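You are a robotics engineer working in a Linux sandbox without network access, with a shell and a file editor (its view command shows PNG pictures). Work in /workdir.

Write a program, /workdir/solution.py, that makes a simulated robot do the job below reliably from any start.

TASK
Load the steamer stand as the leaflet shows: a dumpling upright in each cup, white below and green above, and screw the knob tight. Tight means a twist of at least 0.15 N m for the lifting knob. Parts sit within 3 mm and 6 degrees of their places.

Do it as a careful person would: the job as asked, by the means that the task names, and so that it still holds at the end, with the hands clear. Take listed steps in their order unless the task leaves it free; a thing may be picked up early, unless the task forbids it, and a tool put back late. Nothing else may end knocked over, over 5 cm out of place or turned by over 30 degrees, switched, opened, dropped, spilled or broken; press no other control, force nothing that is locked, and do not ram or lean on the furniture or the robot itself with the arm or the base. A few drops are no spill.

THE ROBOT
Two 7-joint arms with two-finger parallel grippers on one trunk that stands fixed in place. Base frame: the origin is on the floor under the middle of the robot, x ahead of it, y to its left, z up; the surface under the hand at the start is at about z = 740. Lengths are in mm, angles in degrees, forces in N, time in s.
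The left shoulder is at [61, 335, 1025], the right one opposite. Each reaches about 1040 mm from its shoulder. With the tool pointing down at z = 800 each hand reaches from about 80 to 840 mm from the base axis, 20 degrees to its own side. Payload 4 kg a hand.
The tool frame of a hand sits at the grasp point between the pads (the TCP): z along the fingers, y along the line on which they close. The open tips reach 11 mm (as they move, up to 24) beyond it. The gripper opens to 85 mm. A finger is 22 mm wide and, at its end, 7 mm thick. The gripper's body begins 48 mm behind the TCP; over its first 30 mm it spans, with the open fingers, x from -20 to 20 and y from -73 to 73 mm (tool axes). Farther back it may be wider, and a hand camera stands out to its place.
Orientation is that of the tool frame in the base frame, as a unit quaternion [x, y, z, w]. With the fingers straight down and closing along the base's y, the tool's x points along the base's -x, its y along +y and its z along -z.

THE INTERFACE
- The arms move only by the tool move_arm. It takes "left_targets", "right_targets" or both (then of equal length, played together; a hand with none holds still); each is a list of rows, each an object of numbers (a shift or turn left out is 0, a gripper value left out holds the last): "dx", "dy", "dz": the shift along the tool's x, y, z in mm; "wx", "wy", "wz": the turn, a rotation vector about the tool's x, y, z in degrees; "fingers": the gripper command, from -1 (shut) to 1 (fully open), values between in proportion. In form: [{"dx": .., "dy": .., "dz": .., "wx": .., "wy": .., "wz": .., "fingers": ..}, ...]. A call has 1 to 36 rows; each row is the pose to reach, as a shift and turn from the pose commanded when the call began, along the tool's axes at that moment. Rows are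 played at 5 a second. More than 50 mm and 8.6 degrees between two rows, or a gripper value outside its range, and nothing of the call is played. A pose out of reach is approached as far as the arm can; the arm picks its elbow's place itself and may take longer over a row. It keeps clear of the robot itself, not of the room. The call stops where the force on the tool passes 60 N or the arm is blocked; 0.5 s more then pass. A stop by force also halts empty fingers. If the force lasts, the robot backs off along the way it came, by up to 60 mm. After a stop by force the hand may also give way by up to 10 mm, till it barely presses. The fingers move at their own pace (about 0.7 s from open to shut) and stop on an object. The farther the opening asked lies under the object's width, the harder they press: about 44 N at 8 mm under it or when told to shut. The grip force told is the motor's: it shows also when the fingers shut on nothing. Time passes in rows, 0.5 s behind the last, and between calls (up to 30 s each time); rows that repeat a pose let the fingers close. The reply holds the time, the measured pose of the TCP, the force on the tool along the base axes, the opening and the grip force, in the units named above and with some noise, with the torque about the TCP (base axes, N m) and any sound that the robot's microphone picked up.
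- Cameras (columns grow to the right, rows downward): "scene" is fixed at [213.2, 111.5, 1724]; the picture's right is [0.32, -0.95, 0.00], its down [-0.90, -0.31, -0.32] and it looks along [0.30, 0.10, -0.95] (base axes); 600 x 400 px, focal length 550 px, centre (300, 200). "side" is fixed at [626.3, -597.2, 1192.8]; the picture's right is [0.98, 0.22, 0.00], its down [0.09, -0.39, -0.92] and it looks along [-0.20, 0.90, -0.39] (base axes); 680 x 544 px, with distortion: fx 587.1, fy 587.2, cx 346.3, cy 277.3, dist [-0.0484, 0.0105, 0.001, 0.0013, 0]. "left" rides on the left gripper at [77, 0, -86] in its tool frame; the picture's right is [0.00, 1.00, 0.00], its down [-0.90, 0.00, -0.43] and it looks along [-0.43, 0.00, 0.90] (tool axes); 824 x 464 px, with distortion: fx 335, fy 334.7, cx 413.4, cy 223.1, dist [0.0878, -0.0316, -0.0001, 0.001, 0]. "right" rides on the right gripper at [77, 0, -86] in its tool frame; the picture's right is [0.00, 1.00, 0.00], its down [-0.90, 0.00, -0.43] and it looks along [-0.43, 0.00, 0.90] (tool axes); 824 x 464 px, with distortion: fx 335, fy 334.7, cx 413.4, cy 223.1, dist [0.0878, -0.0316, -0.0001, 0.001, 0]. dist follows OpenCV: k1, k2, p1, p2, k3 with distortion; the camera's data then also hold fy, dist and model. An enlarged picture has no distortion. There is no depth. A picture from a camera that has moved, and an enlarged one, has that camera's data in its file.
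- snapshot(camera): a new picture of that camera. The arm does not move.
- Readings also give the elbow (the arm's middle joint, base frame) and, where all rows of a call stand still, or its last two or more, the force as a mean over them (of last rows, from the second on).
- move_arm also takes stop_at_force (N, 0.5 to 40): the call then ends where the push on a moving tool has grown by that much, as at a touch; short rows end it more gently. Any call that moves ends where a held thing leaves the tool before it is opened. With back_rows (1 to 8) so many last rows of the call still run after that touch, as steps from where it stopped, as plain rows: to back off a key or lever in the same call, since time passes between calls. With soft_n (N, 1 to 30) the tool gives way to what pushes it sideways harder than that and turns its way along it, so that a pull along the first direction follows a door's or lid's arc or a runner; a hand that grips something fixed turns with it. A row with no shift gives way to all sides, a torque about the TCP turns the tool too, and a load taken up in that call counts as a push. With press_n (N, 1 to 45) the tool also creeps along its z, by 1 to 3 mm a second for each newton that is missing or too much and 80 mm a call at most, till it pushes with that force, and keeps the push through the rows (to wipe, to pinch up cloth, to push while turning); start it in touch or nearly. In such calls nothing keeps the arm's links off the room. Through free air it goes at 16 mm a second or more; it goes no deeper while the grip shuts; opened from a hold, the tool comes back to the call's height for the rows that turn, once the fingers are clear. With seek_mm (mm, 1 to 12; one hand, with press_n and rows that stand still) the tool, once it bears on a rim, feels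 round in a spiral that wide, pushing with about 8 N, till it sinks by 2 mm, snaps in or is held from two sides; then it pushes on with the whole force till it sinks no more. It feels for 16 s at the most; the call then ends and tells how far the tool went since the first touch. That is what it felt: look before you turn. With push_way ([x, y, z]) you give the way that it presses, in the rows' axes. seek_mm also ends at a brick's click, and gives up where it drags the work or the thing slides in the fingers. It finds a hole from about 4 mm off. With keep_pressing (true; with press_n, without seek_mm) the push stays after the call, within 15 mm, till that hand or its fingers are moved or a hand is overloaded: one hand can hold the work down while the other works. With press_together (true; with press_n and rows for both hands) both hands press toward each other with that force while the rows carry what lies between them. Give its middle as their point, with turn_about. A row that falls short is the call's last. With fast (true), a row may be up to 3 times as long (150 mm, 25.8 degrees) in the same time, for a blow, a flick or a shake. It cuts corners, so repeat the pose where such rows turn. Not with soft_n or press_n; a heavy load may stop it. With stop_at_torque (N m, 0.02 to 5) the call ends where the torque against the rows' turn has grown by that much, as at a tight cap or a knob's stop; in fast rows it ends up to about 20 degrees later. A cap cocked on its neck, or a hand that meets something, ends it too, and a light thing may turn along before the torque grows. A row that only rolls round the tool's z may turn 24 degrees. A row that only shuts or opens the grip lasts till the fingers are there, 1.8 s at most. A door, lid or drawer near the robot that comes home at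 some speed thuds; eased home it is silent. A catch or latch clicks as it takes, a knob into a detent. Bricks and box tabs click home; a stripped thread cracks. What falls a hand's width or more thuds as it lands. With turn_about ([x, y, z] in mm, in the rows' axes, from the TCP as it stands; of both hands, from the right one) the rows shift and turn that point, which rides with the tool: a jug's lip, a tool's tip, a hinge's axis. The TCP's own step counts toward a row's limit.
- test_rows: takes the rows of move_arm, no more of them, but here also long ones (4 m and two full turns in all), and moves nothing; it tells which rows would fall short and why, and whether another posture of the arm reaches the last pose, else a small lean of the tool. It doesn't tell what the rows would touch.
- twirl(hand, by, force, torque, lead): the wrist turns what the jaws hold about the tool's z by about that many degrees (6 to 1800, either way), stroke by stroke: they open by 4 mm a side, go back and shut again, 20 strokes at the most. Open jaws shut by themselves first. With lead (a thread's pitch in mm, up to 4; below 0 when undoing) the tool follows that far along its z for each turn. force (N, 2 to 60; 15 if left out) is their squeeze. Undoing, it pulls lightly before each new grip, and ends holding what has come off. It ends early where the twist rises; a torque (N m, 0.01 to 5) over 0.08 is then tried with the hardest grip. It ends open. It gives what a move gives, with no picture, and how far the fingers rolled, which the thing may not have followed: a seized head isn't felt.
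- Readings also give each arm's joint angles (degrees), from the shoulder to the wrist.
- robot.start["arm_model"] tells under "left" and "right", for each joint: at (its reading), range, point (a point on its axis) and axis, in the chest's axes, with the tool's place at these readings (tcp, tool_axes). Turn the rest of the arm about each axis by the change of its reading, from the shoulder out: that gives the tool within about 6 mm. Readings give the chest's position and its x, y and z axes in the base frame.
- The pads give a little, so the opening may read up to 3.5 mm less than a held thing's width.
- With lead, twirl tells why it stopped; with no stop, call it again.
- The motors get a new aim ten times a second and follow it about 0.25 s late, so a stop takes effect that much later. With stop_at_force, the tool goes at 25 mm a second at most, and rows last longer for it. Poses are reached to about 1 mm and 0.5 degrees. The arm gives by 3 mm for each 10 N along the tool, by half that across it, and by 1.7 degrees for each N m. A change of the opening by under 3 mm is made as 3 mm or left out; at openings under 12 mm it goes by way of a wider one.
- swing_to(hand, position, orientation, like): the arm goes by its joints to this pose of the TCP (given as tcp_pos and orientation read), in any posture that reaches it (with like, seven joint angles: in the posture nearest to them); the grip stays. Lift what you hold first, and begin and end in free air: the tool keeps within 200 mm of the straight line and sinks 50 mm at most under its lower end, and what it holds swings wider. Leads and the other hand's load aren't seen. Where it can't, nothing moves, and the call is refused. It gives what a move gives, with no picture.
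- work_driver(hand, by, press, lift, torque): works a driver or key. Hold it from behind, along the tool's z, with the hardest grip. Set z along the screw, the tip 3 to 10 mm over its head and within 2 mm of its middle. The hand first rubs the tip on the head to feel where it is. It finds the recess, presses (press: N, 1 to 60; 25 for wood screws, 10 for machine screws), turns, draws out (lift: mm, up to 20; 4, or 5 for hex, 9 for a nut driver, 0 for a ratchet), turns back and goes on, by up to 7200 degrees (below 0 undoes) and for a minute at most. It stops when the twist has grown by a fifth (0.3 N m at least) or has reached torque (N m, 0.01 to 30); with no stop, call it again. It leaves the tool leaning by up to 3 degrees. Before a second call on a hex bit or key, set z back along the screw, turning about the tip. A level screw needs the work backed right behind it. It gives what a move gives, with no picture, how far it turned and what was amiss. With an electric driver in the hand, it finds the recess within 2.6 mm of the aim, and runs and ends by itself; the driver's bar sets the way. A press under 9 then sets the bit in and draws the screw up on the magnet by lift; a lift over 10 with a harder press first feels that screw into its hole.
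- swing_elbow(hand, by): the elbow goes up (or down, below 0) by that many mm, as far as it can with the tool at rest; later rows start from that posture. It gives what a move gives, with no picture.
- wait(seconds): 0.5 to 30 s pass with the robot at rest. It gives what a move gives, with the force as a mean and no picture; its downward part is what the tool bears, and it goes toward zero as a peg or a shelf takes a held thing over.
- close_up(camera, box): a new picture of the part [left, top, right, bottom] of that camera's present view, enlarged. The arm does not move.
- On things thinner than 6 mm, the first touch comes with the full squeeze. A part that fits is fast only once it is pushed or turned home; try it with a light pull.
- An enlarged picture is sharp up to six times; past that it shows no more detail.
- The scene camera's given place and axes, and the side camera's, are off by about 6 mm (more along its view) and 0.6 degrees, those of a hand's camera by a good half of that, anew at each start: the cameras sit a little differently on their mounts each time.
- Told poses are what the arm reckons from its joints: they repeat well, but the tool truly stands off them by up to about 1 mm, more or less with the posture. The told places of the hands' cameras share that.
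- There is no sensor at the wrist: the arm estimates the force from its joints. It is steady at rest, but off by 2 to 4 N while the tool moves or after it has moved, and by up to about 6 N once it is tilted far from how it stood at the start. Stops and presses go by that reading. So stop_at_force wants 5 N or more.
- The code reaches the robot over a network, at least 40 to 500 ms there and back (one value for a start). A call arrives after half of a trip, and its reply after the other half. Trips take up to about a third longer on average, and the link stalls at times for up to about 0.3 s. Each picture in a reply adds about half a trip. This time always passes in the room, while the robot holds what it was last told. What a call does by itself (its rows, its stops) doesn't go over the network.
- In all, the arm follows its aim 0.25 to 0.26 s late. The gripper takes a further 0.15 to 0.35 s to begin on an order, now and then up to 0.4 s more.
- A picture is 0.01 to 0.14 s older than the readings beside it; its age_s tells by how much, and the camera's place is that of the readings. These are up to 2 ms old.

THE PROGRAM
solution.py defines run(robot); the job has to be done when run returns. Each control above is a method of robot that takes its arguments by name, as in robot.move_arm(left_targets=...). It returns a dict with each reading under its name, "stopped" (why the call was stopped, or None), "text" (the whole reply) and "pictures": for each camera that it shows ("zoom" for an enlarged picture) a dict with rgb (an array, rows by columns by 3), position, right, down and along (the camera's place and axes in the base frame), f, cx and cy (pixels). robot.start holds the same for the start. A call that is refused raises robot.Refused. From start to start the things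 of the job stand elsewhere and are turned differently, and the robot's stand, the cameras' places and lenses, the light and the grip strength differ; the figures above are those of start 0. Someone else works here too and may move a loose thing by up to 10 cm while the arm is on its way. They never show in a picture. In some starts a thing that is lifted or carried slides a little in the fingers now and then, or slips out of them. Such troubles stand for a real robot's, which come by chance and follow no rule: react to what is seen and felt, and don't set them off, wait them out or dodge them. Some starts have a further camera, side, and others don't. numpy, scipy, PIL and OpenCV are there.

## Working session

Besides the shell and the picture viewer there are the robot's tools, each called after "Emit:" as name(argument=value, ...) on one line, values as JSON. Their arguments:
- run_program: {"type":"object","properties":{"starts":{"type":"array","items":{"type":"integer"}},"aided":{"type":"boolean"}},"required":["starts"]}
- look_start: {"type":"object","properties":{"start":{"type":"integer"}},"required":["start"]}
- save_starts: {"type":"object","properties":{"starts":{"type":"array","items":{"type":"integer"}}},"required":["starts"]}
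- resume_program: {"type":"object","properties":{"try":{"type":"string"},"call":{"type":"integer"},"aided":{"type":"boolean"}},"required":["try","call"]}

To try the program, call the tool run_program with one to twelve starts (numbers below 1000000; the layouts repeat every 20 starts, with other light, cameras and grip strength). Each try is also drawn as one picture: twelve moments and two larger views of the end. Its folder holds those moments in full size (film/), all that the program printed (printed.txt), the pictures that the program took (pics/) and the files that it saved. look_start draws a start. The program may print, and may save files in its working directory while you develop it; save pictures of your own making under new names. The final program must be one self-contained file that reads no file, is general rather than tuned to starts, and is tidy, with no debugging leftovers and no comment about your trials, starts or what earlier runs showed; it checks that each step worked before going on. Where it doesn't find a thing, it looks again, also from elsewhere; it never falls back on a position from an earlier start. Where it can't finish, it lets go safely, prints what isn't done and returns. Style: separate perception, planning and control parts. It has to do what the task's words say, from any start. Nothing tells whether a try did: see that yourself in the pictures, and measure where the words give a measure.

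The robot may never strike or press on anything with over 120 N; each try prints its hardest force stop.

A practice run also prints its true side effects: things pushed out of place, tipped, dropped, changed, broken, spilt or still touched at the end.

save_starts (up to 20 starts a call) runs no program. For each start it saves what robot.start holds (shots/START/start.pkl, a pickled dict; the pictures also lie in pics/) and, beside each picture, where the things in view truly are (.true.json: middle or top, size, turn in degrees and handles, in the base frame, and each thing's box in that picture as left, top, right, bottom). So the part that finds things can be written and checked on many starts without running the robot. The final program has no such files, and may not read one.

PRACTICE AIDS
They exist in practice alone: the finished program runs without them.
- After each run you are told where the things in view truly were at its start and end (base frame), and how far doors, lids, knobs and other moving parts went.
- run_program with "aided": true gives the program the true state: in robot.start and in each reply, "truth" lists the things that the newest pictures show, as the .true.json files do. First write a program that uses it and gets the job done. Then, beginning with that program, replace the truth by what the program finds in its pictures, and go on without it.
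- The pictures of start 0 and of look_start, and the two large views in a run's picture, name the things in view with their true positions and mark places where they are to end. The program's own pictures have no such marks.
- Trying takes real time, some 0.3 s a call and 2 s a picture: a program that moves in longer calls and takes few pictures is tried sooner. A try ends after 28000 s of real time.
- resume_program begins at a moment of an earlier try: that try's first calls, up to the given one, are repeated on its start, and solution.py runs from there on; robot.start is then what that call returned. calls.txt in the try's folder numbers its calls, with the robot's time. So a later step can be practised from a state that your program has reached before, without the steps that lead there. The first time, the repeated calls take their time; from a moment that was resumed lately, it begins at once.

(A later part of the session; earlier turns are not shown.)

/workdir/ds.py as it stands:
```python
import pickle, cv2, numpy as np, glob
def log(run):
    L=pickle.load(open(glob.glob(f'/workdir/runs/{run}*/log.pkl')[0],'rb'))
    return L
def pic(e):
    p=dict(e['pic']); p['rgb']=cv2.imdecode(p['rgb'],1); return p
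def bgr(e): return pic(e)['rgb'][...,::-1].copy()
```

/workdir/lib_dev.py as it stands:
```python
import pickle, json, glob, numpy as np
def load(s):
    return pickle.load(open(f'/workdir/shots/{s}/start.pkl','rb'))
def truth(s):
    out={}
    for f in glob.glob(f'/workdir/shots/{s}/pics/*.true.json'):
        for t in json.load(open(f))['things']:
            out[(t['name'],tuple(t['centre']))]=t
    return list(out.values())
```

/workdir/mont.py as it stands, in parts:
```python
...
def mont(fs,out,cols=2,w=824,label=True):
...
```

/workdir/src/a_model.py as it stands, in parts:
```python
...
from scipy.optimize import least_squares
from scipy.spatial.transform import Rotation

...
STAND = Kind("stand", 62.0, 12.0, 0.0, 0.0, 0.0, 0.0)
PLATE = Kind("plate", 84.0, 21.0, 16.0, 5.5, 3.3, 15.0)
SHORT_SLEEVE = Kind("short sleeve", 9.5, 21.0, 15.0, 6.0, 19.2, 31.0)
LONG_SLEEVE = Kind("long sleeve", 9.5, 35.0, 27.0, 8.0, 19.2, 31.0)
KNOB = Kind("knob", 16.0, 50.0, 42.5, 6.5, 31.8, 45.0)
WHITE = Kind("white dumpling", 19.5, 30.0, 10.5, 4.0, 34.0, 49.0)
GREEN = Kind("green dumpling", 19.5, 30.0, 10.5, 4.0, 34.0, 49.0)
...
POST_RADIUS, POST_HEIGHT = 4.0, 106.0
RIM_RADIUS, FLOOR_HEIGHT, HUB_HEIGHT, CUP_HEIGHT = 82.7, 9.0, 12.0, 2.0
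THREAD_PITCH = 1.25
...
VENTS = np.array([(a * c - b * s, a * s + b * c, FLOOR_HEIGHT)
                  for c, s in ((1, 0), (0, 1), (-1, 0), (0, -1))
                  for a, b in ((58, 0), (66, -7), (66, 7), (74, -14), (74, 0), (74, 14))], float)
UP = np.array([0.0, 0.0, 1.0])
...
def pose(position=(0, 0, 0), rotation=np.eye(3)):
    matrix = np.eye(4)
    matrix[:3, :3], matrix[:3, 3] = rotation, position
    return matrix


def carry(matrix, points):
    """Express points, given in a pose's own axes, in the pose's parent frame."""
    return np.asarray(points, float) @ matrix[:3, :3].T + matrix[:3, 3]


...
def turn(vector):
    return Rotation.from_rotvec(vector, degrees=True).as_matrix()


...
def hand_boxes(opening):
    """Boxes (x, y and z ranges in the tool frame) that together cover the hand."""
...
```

Emit:
resume_program(try="runs/012_start3", call=160, aided=false)

```text
start 3: the program ran to its end; ended at 255 s after 6 calls; force stops 0; side effects: none; picture: runs/015_start3/film.png
truly, at the start (base frame, mm): steamer stand middle [506.0, 166.0, 793.0], turned -92.0 degrees; short sleeve middle [298.0, 219.0, 758.0], turned -77.0 degrees; steamer plate middle [351.0, 404.0, 751.0], turned -90.0 degrees; white potato dumpling middle [532.0, 453.0, 763.0], turned -86.0 degrees; white potato dumpling middle [536.0, 397.0, 763.0], turned -49.0 degrees; white potato dumpling middle [540.0, 341.0, 763.0], turned -12.0 degrees; white potato dumpling middle [544.0, 285.0, 763.0], turned 25.0 degrees; long sleeve middle [310.0, 163.0, 765.0], turned -77.0 degrees; steamer plate middle [370.0, -68.0, 751.0], turned -95.0 degrees; green potato dumpling middle [540.0, 56.0, 763.0], turned -92.0 degrees; green potato dumpling middle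 [538.0, 0.0, 763.0], turned -55.0 degrees; green potato dumpling middle [536.0, -55.0, 763.0], turned -18.0 degrees; green potato dumpling middle [535.0, -111.0, 763.0], turned 19.0 degrees; lifting knob middle [323.0, 106.0, 773.0], turned -77.0 degrees; white dumpling board middle [538.0, 369.0, 744.0], turned -86.0 degrees; green dumpling board middle [537.0, -28.0, 744.0], turned -92.0 degrees
truly, at the end (base frame, mm): steamer stand middle [506.0, 166.0, 793.0], turned -92.0 degrees; short sleeve middle [507.0, 166.0, 762.0], turned 25.0 degrees; steamer plate middle [506.0, 166.0, 783.0], turned -90.0 degrees; white potato dumpling middle [532.0, 453.0, 763.0], turned -86.0 degrees; white potato dumpling middle [472.0, 131.0, 790.0], turned -62.0 degrees; white potato dumpling middle [472.0, 200.0, 790.0], turned -12.0 degrees; white potato dumpling middle [539.0, 131.0, 790.0], turned -81.0 degrees; long sleeve middle [311.0, 163.0, 765.0], turned -78.0 degrees; steamer plate middle [370.0, -68.0, 751.0], turned -95.0 degrees; green potato dumpling middle [540.0, 56.0, 763.0], turned -92.0 degrees; green potato dumpling middle [538.0, 0.0, 763.0], turned -55.0 degrees; green potato dumpling middle [536.0, -55.0, 763.0], turned -18.0 degrees; green potato dumpling middle [535.0, -111.0, 763.0], turned 19.0 degrees; lifting knob middle [323.0, 106.0, 773.0], turned -78.0 degrees; white dumpling board middle [538.0, 369.0, 744.0], turned -86.0 degrees; ribbed tin middle [360.0, -440.0, 764.0], turned -90.0 degrees
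start 224.4 [531.8, 434.8, 884.4] [-24.1, 34.4, -18.0, 92.5, 12.6, 55.0, 91.6] [273.0, 431.9, 1373.1] None 49.2
True
   want [ -4.3  33.1  12.9  93.3  -8.6  54.6 110.2]
-30 226.6 [532.2, 434.5, 883.9] [-4.4, 33.1, 12.6, 93.3, -8.2, 54.5, 109.8] [290.1, 353.0, 1377.1] None 49.2
   want [ -1.9  33.3  16.7  93.4 -11.1  54.9 112.4]
-40 227.5 [532.3, 434.1, 884.0] [-3.5, 33.1, 13.9, 93.3, -9.1, 54.6, 110.6] [290.8, 350.0, 1375.9] None 49.2
   want [-11.8  32.9   1.4  93.   -0.9  54.1 103.5]
0 228.9 [532.0, 435.0, 884.2] [-12.2, 33.1, 0.8, 92.7, -0.5, 54.5, 103.2] [283.0, 384.1, 1376.9] None 49.2
   want [24.  32.5 12.8 94.5 -8.5 54.  -8.1]
-30 235.4 [519.9, 200.0, 883.8] [24.2, 32.5, 13.1, 94.4, -8.7, 54.2, -7.6] [270.0, 241.9, 1378.8] None 49.2
   want [  39.3   20.8    1.4  114.7   -0.7   44.4 -127.5]
0 242.2 [349.8, 100.3, 884.0] [40.1, 20.6, 2.2, 115.0, -0.9, 44.2, -127.3] [177.0, 237.9, 1418.1] None 49.2
   want [ -4.3  33.1  12.9  93.3  -8.6  54.6 110.2]
-30 255.0 [532.4, 435.3, 884.3] [-4.7, 33.2, 12.6, 92.9, -8.6, 55.0, 110.4] [290.9, 354.0, 1376.0] None 49.2
```

```bash
cd /workdir; python3 -c "
exec(open('src/a_model.py').read())
import lib_dev as l
for s in range(0,20,2):
    st=l.load(s); p=st['pictures']['left']
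    T=pose(st['left_tcp_pos'],Rotation.from_quat(st['left_orientation']).as_matrix())
    C=pose(p['position'],np.array([p['right'],p['down'],p['along']]).T); M=np.linalg.inv(T)@C
    print(s,np.round(M[:3,3],1),np.round(M[:3,2],3),np.round(M[:3,0],3),p['f'],p['cx'],p['cy'],p['dist'],p['rgb'].shape,st['left_tcp_pos'],st['right_tcp_pos'],st['arm_model']['left']['point'][1])
from ds import *
for r in ('012_start2','012_start3'):
  last=None
  for e in log(r):
    t=[t for t in e['truth'] if t['name']=='steamer stand']
    if t and (t[0]['yaw'],t[0]['centre'])!=last: last=(t[0]['yaw'],t[0]['centre']); print(r,e['tag'],last)
print(t[0]); print({k:v for k,v in e['pic'].items() if k!='rgb'})
"; grep twirl runs/012_start[23]/printed.txt
```

```text
0 [ 76.6  -0.2 -85.9] [-0.431  0.001  0.903] [ 0.     1.    -0.001] 335.0 413.4 223.1 [ 0.0878 -0.0316 -0.0001  0.001   0.    ] (464, 824, 3) [450.7, 435.9, 1034.3] [374.1, -39.6, 1036.3] [60.8, 335.3, 0.0]
2 [ 76.7   0.4 -85.5] [-0.43  -0.     0.903] [0.001 1.    0.001] 335.0 413.4 223.1 [ 0.0878 -0.0316 -0.0001  0.001   0.    ] (464, 824, 3) [458.1, 427.8, 1075.5] [375.9, 10.3, 1047.2] [61.4, 335.2, 0.0]
4 [ 76.8   0.2 -85.8] [-0.432  0.002  0.902] [ 0.001  1.    -0.001] 335.0 413.4 223.1 [ 0.0878 -0.0316 -0.0001  0.001   0.    ] (464, 824, 3) [448.3, 438.2, 1126.2] [376.1, -12.8, 1079.9] [62.0, 335.0, 0.0]
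6 [ 77.   -0.3 -86.1] [-0.43  -0.001  0.903] [0.    1.    0.002] 335.0 413.4 223.1 [ 0.0878 -0.0316 -0.0001  0.001   0.    ] (464, 824, 3) [450.4, 367.4, 1130.5] [372.3, -48.0, 1118.1] [64.0, 333.5, 0.0]
8 [ 76.7  -0.1 -85.6] [-0.429 -0.003  0.903] [-0.001  1.     0.002] 335.0 413.4 223.1 [ 0.0878 -0.0316 -0.0001  0.001   0.    ] (464, 824, 3) [449.9, 304.4, 1073.9] [451.1, -88.6, 1068.1] [58.1, 335.0, 0.0]
10 [ 77.1   0.4 -85.9] [-0.43  -0.001  0.903] [-0.001  1.     0.   ] 335.0 413.4 223.1 [ 0.0878 -0.0316 -0.0001  0.001   0.    ] (464, 824, 3) [518.0, 408.0, 1114.7] [373.6, -44.8, 1043.0] [62.0, 335.0, 0.0]
12 [ 76.7   0.5 -85.7] [-0.431  0.     0.903] [0. 1. 0.] 335.0 413.4 223.1 [ 0.0878 -0.0316 -0.0001  0.001   0.    ] (464, 824, 3) [448.1, 307.4, 1108.6] [484.2, -543.3, 1028.8] [57.5, 334.8, 0.0]
14 [ 76.9   0.1 -85.9] [-0.431 -0.002  0.902] [-0.002  1.     0.001] 335.0 413.4 223.1 [ 0.0878 -0.0316 -0.0001  0.001   0.    ] (464, 824, 3) [331.9, 506.4, 1112.9] [374.9, 27.8, 1054.1] [57.5, 334.8, 0.0]
16 [ 76.8  -0.1 -85.9] [-0.431  0.     0.902] [ 0.001  1.    -0.   ] 335.0 413.4 223.1 [ 0.0878 -0.0316 -0.0001  0.001   0.    ] (464, 824, 3) [457.6, 428.9, 1070.7] [374.5, -38.9, 1045.8] [60.6, 335.3, 0.0]
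18 [ 76.8   0.4 -85.8] [-0.431 -0.001  0.903] [-0.001  1.     0.   ] 335.0 413.4 223.1 [ 0.0878 -0.0316 -0.0001  0.001   0.    ] (464, 824, 3) [497.3, 381.9, 1119.7] [537.8, -77.4, 1024.8] [62.8, 334.6, 0.0]
012_start2 scan (-90.0, [443.0, 217.0, 793.0])
012_start2 placed knob (-96.0, [443.0, 217.0, 793.0])
012_start3 scan (-92.0, [506.0, 166.0, 793.0])
012_start3 placed knob (-94.0, [506.0, 166.0, 793.0])
{'name': 'steamer stand', 'centre': [506.0, 166.0, 793.0], 'size': [124.0, 124.0, 106.0], 'yaw': -94.0, 'tilt': 0, 'foot_top_z': [740.0, 846.0]}
{'position': array([ 435.9,  134.9, 1050.1]), 'right': array([-0.4069,  0.9134, -0.0033]), 'down': array([0.8189, 0.3664, 0.4415]), 'along': array([ 0.4045,  0.1769, -0.8972]), 'f': 335.0, 'cx': 413.4, 'cy': 223.1, 'fy': 334.7, 'dist': array([ 0.0878, -0.0316, -0.0001,  0.001 ,  0.    ]), 'model': 'radial', 'age_s': 0.05}
runs/012_start2/printed.txt:   twirl None [442.9, 217.3, 896.3] 940.0
runs/012_start2/printed.txt:   twirl None [442.7, 217.1, 895.4] 720.0
runs/012_start2/printed.txt:   twirl the twist at the wrist rose to the torque asked for [443.3, 217.1, 894.2] 501.0
runs/012_start3/printed.txt:   twirl None [505.8, 166.3, 897.2] 930.0
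runs/012_start3/printed.txt:   twirl None [506.3, 165.8, 895.4] 720.0
runs/012_start3/printed.txt:   twirl the twist at the wrist rose to the torque asked for [506.6, 166.0, 895.3] 501.0
```

```bash
cd /workdir; python3 -c "
from ds import *; from mont import mont
L=log('012_start6')
E=[e for e in L if e['tag'] in('scan',)]+[e for e in L if e['tag']=='calib'][1:5:3]
mont([bgr(e) for e in E],'pics/m.png',2,824)
"
```

```text
(no output)
```

View /workdir/pics/m.png

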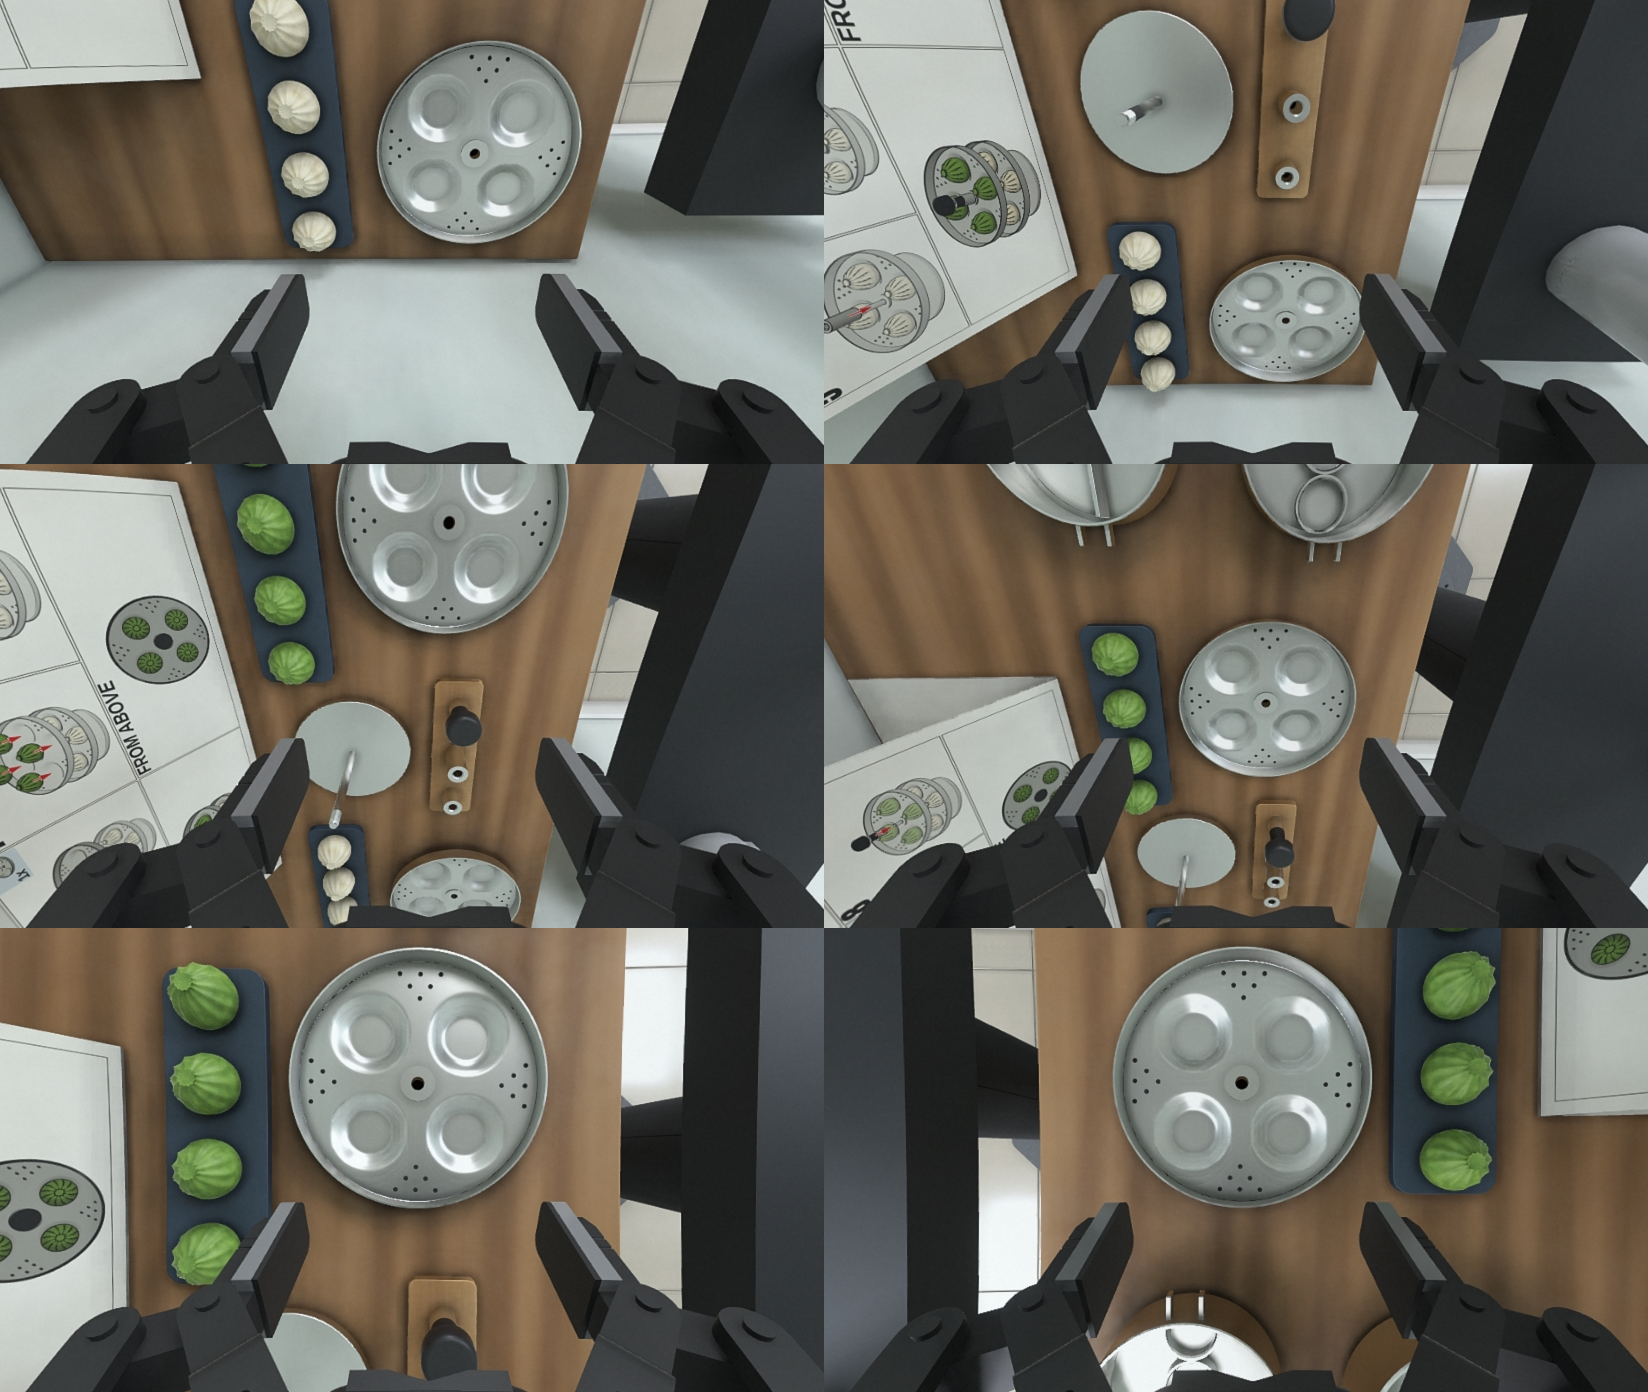

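```bash
cd /workdir; cat > src/b1_view.py <<'E'

# =============================================================================
# Perception
# =============================================================================


class View:
    """A picture of the hand camera, with the geometry to measure in it."""

    def __init__(self, picture, tool, opening, mount_error):
        axes = np.array([picture["right"], picture["down"], picture["along"]], float).T
        self.told = pose(picture["position"], Rotation.from_matrix(axes).as_matrix())
        self.pose = self.told @ mount_error
        self.focal = np.array([picture["f"], picture.get("fy", picture["f"])], float)
        self.centre = np.array([picture["cx"], picture["cy"]], float)
        self.distortion = np.asarray(picture.get("dist", np.zeros(5)), float)
        self.rgb = picture["rgb"].astype(np.float32)
        self.free = self._free_of_hand(tool, opening)

    @property
    def position(self):
        return self.pose[:3, 3]

    def project(self, points, camera=None):
        """Pixels of points; those outside the lens's field land far off the picture."""
        camera = self.pose if camera is None else camera
        local = (points - camera[:3, 3]) @ camera[:3, :3]
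        depth = np.maximum(local[..., 2], 1e-3)
        x, y = local[..., 0] / depth, local[..., 1] / depth
        k1, k2, p1, p2, k3 = self.distortion
        r2 = np.minimum(x * x + y * y, 2.4)
        gain = 1 + r2 * (k1 + r2 * (k2 + r2 * k3))
        bent = np.stack([x * gain + 2 * p1 * x * y + p2 * (r2 + 2 * x * x),
                         y * gain + p1 * (r2 + 2 * y * y) + 2 * p2 * x * y], -1)
        return np.clip(bent * self.focal + self.centre, -9e3, 9e3)

    def scale(self, point):
        """Pixels to the millimetre at a point."""
        return self.focal[0] / max((point - self.position) @ self.pose[:3, 2], 20.0)

    def smoothed(self, point, blur):
        """The picture, blurred by so many millimetres as measured at a point."""
        return cv2.GaussianBlur(self.rgb, (0, 0), max(blur * self.scale(point), 0.6))

    @staticmethod
    def sample(image, pixels, border=cv2.BORDER_REPLICATE):
        grid = pixels.astype(np.float32).reshape(-1, pixels.shape[-2], 2)
        values = cv2.remap(image, grid, None, cv2.INTER_LINEAR, borderMode=border)
        return values.reshape(pixels.shape[:-1] + image.shape[2:])

    def shows(self, pixels):
        return self.sample(self.free, pixels, cv2.BORDER_CONSTANT) > 0.99

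    def _free_of_hand(self, tool, opening):
        free = np.ones(self.rgb.shape[:2], np.float32)
        for box in hand_boxes(opening):
            if box[2][1] > -70:
                axes = [np.linspace(low - 0.5, high + 0.5, 5) for low, high in box]
                points = carry(tool, np.stack(np.meshgrid(*axes), -1).reshape(-1, 3))
                ahead = (points - self.position) @ self.pose[:3, 2] > 15.0
                hull = cv2.convexHull(self.project(points[ahead]).round().astype(np.int32))
                cv2.fillConvexPoly(free, hull, 0.0)
        return free


class Chart:
    """A regular grid on a plane, on which pictures can be laid out flat."""

    def __init__(self, plane, low, high, step):
        self.plane, self.low, self.step = plane, np.asarray(low, float), step
        x, y = (np.arange(a, b, step) for a, b in zip(low, high))
        self.points = carry(plane, np.stack(np.meshgrid(x, y, 0.0), -1)[:, :, 0])

    def flat(self, view):
        """A view's colours on the grid, and where it shows the grid."""
        pixels = view.project(self.points)
        image = view.smoothed(self.points.mean((0, 1)), self.step / 2.5)
        return view.sample(image, pixels), view.shows(pixels)

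    def place(self, cells):
        """Plane coordinates of (row, column) cells."""
        return self.low + self.step * np.asarray(cells, float)[..., ::-1]


def peaks(image, spacing, least):
    """(Row, column) of an image's local maxima, strongest first."""
    cells = np.argwhere((image >= ndimage.maximum_filter(image, spacing)) & (image > least))
    return cells[np.argsort(-image[tuple(cells.T)])]


def nudged(where, change):
    """A pose shifted and turned along its own axes."""
    return where @ pose(change[:3], turn(change[3:]))


# ----- Plates, by the pattern of their vents ---------------------------------

def dark_spots(view, chart):
    """Plane coordinates of what looks like vents on a chart."""
    rgb, shown = chart.flat(view)
    grey = rgb.mean(2)
    size = int(5.5 / chart.step) | 1
    ground = cv2.morphologyEx(grey, cv2.MORPH_CLOSE, cv2.getStructuringElement(cv2.MORPH_ELLIPSE, (size, size)))
    depth = cv2.GaussianBlur((ground - grey) / (ground + 20.0), (0, 0), 0.8 / chart.step)
    cells = peaks(depth * ndimage.binary_erosion(shown, iterations=size // 2), size, 0.13)[:400]
    if not len(cells):
        return np.zeros((0, 2))
    angles = np.radians(np.arange(0, 360, 30))
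    around = cells[:, None] + 3.6 / chart.step * np.stack([np.sin(angles), np.cos(angles)], -1)
    lone = View.sample(depth, around[..., ::-1]).max(1) < 0.6 * depth[tuple(cells.T)]
    offsets = np.argwhere(np.ones((size, size))) - size // 2
    patches = cells[lone, None] + offsets
    weights = depth[patches[..., 0], patches[..., 1]]
    weights = np.maximum(weights - 0.5 * weights.max(1, keepdims=True), 0.0)
    return chart.place((patches * weights[..., None]).sum(1) / weights.sum(1)[:, None])


def vent_patterns(spots, least=8):
    """Poses, in the spots' plane, at which the vent pattern covers many spots; best first."""
    votes = []
    for yaw in np.arange(-45.0, 45.0, 2.0) if len(spots) >= least else ():
        centres = (spots[:, None] - (VENTS @ turn(yaw * UP).T)[:, :2]).reshape(-1, 2)
        support = KDTree(centres).query_ball_point(centres, 2.2, return_length=True)
        votes += [(support[i], *centres[i], yaw) for i in np.flatnonzero(support >= least)]
    found = []
    for _, x, y, yaw in sorted(votes, reverse=True):
        if all(math.hypot(x - other[0, 3], y - other[1, 3]) > PLATE.radius for other in found):
            found.append(pose((x, y, 0.0), turn(yaw * UP)))
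    return found


def vent_sightings(view, plate, gate=3.0):
    """The vents that a view shows near where a plate's pose puts them, and their pixels."""
    chart = Chart(plate @ pose(FLOOR_HEIGHT * UP), (-88, -88), (88, 88), 0.4)
    spots = dark_spots(view, chart)
    if not len(spots):
        return np.zeros((0, 3)), np.zeros((0, 2))
    distance, nearest = KDTree(spots).query(VENTS[:, :2])
    seen = spots[nearest[distance < gate]]
    return VENTS[distance < gate], view.project(carry(chart.plane, np.c_[seen, np.zeros(len(seen))]))


def fit_plate(views, plate):
    """Refine a plate's pose in all six ways; None if too few vents bear it out."""
    for gate in (4.0, 2.5):
        sightings = [(view, *vent_sightings(view, plate, gate)) for view in views]
        vents = np.unique(np.vstack([seen for _, seen, _ in sightings]), axis=0)
        if len(vents) < 7 or np.ptp(vents, axis=0).max() < 50.0:
            return None

        def misfit(change):
            where = nudged(plate, change)
            errors = [(view.project(carry(where, seen)) - pixels).ravel() / view.scale(where[:3, 3])
                      for view, seen, pixels in sightings]
            return np.concatenate(errors + [0.02 * change[3:5]])

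        solution = least_squares(misfit, np.zeros(6), loss="soft_l1", f_scale=0.15)
        plate = nudged(plate, solution.x)
    return plate if np.median(np.abs(solution.fun)) < 0.3 else None


def find_plate(view, expected, reach):
    """A plate within some reach of an expected pose, turned as nearly like it as its symmetry allows."""
    half = PLATE.radius + reach
    for lift in (0.0, 7.0, -7.0):
        plane = expected @ pose((FLOOR_HEIGHT + lift) * UP)
        spots = dark_spots(view, Chart(plane, (-half, -half), (half, half), 0.6))
        for pattern in vent_patterns(spots):
            if np.linalg.norm(pattern[:2, 3]) < reach:
                plate = fit_plate([view], plane @ pattern @ pose(-FLOOR_HEIGHT * UP))
                if plate is not None:
                    return plate
    return None


def calibrate(sightings, plate):
    """The hand camera's error on its mount and a level plate's pose, from views of its vents."""
    def misfit(change):
        error, where = nudged(np.eye(4), change[:6]), nudged(plate, np.r_[change[6:9], 0, 0, change[9]])
        errors = [(view.project(carry(where, vents), view.told @ error) - pixels).ravel()
                  / view.scale(where[:3, 3]) for view, vents, pixels in sightings]
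        return np.concatenate(errors + [0.2 * change[:3], change[3:6]])

    solution = least_squares(misfit, np.zeros(10), loss="soft_l1", f_scale=0.5)
    change = solution.x
    return nudged(np.eye(4), change[:6]), nudged(plate, np.r_[change[6:9], 0, 0, change[9]]), solution.fun
E
sed -i 's/^from scipy.spatial.transform import Rotation/from scipy.spatial import KDTree\nfrom scipy.spatial.transform import Rotation/' src/a_model.py
cat >> ds.py <<'E'
import os
exec(open('/workdir/src/a_model.py').read())
for f in sorted(glob.glob('/workdir/src/b*.py')): exec(compile(open(f).read(),f,'exec'))
RUNS=['011_start4']+[f'012_start{s}' for s in (0,1,2,3,5,6,7,8)]
NAMES={'steamer stand':STAND,'steamer plate':PLATE,'short sleeve':SHORT_SLEEVE,'long sleeve':LONG_SLEEVE,'lifting knob':KNOB,'white potato dumpling':WHITE,'green potato dumpling':GREEN}
def tool(e): s=e['state']; return pose(s['left_tcp_pos'],Rotation.from_quat(s['left_orientation']).as_matrix())
def view(e,err=np.eye(4)): return View(pic(e),tool(e),e['state']['left_width'],err)
def tpose(t):
    k=NAMES[t['name']]; z=t['foot_top_z'][0] if t['tilt']==0 else t['centre'][2]-k.height/2
    p=pose([*t['centre'][:2],z],turn(UP*t['yaw'])); return p
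def things(e,kind): return [(tpose(t),t) for t in e['truth'] if NAMES.get(t['name']) is kind]
def vec(p): return np.round(np.r_[p[:3,3],Rotation.from_matrix(p[:3,:3]).as_rotvec(degrees=True)],2)
np.set_printoptions(suppress=True,linewidth=200)
E
cat > t2.py <<'E'
from ds import *
import time
for r in RUNS:
    L=log(r); out={}
    for tag in ('calib','calibzoom'):
        E=[e for e in L if e['tag']==tag]
        tp=min(things(E[0],PLATE),key=lambda p:p[0][1,3])[0]
        S=[]
        for e in E:
            v=view(e); p=find_plate(v,tp,20)
            if p is None: print('miss'); continue
            S.append((v,*vent_sightings(v,p)))
        err,pl,f=calibrate(S,tp)
        print(r,tag,[len(s[1]) for s in S],vec(err),vec(np.linalg.inv(tp)@pl)[[2,5]],np.round(pl[:2,3]-tp[:2,3],2),round(np.std(f[:-6]),2))
E
time python3 t2.py
```

```text
011_start4 calib [24, 24, 24, 24, 24, 24] [ 1.79 -1.72 -2.47  0.21  0.54  0.05] [1.4  0.42] [0.67 0.62] 0.11
011_start4 calibzoom [24, 24, 24, 24, 24, 24] [ 1.97 -1.69 -2.36  0.24  0.47  0.15] [1.27 0.31] [0.66 0.6 ] 0.1
012_start0 calib [24, 24, 24, 24, 24, 24] [-0.79 -0.45 -1.08 -0.27 -0.16 -0.03] [ 0.81 -0.45] [ 0.31 -0.14] 0.08
012_start0 calibzoom [24, 24, 24, 24, 24, 24] [-0.79 -0.51 -1.22 -0.28 -0.2   0.04] [ 0.89 -0.53] [ 0.29 -0.13] 0.07
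012_start1 calib [24, 24, 24, 24, 24, 24] [-0.14  0.09  5.45  0.11  0.    0.07] [0.88 0.12] [-0.31  0.26] 0.08
012_start1 calibzoom [24, 24, 24, 24, 24, 24] [-0.17  0.05  5.44  0.13  0.01 -0.02] [0.88 0.22] [-0.31  0.27] 0.05
012_start2 calib [24, 24, 24, 24, 24, 24] [-0.69  2.09 -3.06 -0.47  0.12 -0.17] [1.11 0.53] [-0.25 -0.31] 0.11
012_start2 calibzoom [24, 24, 24, 24, 24, 24] [-0.77  1.86 -2.93 -0.49  0.11 -0.17] [0.95 0.52] [-0.3 -0.3] 0.11
012_start3 calib [24, 24, 24, 24, 24, 24] [-2.4  -3.87  0.54 -0.14  0.44 -0.03] [ 0.45 -0.13] [0.07 0.14] 0.09
012_start3 calibzoom [24, 24, 24, 24, 24, 24] [-2.46 -3.88  0.55 -0.11  0.44 -0.01] [ 0.46 -0.15] [0.11 0.16] 0.1
012_start5 calib [24, 24, 24, 24, 24, 24] [-2.93 -3.98 -2.32 -0.1   0.2   0.1 ] [0.53 0.03] [-0.25  0.66] 0.15
012_start5 calibzoom [24, 24, 24, 24, 24, 24] [-2.8  -3.82 -2.31 -0.04  0.16  0.08] [0.54 0.04] [-0.29  0.67] 0.12
012_start6 calib [24, 24, 24, 24, 24, 24] [-0.93  0.69 -4.18 -0.37 -0.64  0.64] [ 0.69 -0.85] [0.04 0.18] 0.12
012_start6 calibzoom [24, 24, 24, 24, 24, 24] [-1.16  0.86 -4.15 -0.31 -0.6   0.51] [ 0.67 -0.7 ] [0.04 0.17] 0.12
012_start7 calib [24, 24, 24, 24, 24, 24] [-3.51  1.69  4.6  -0.05  0.05 -0.06] [ 1.1 -0.5] [-0.4   0.76] 0.11
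012_start7 calibzoom [24, 24, 24, 24, 24, 24] [-3.46  1.88  4.64  0.02 -0.01  0.04] [ 1.12 -0.61] [-0.43  0.78] 0.12
012_start8 calib [24, 24, 24, 24, 24, 24] [ 1.33 -2.89 -4.29  0.14 -0.27  0.16] [0.61 0.15] [-0.99 -0.49] 0.11
012_start8 calibzoom [24, 24, 24, 24, 24, 24] [ 1.25 -2.78 -4.22  0.19 -0.27  0.13] [0.56 0.18] [-0.99 -0.5 ] 0.09
real	0m18.108s
user	0m17.479s
sys	0m0.870s
```

```bash
cd /workdir; sed -i 's/RIM_RADIUS, FLOOR_HEIGHT, HUB_HEIGHT, CUP_HEIGHT = 82.7, 9.0, 12.0, 2.0/RIM_RADIUS, FLOOR_HEIGHT, HUB_HEIGHT, CUP_HEIGHT = 82.7, 9.8, 12.0, 2.0/' src/a_model.py; python3 -c "
from ds import *; from mont import mont
L=log('012_start7')
E=[e for e in L if e['tag'].split()[0] in('hoverzoom','open','carried','overpost','placed') and ('sleeve' in e['tag'] or 'knob' in e['tag'])]
E=[e for e in E if not e['tag'].startswith('overpost')]
print([e['tag'] for e in E])
mont([bgr(e) for e in E],'pics/m.png',4,500)
"
```

```text
['hoverzoom short sleeve', 'open short sleeve', 'carried short sleeve', 'placed short sleeve', 'hoverzoom long sleeve', 'open long sleeve', 'carried long sleeve', 'placed long sleeve', 'hoverzoom knob', 'open knob', 'carried knob', 'placed knob']
```

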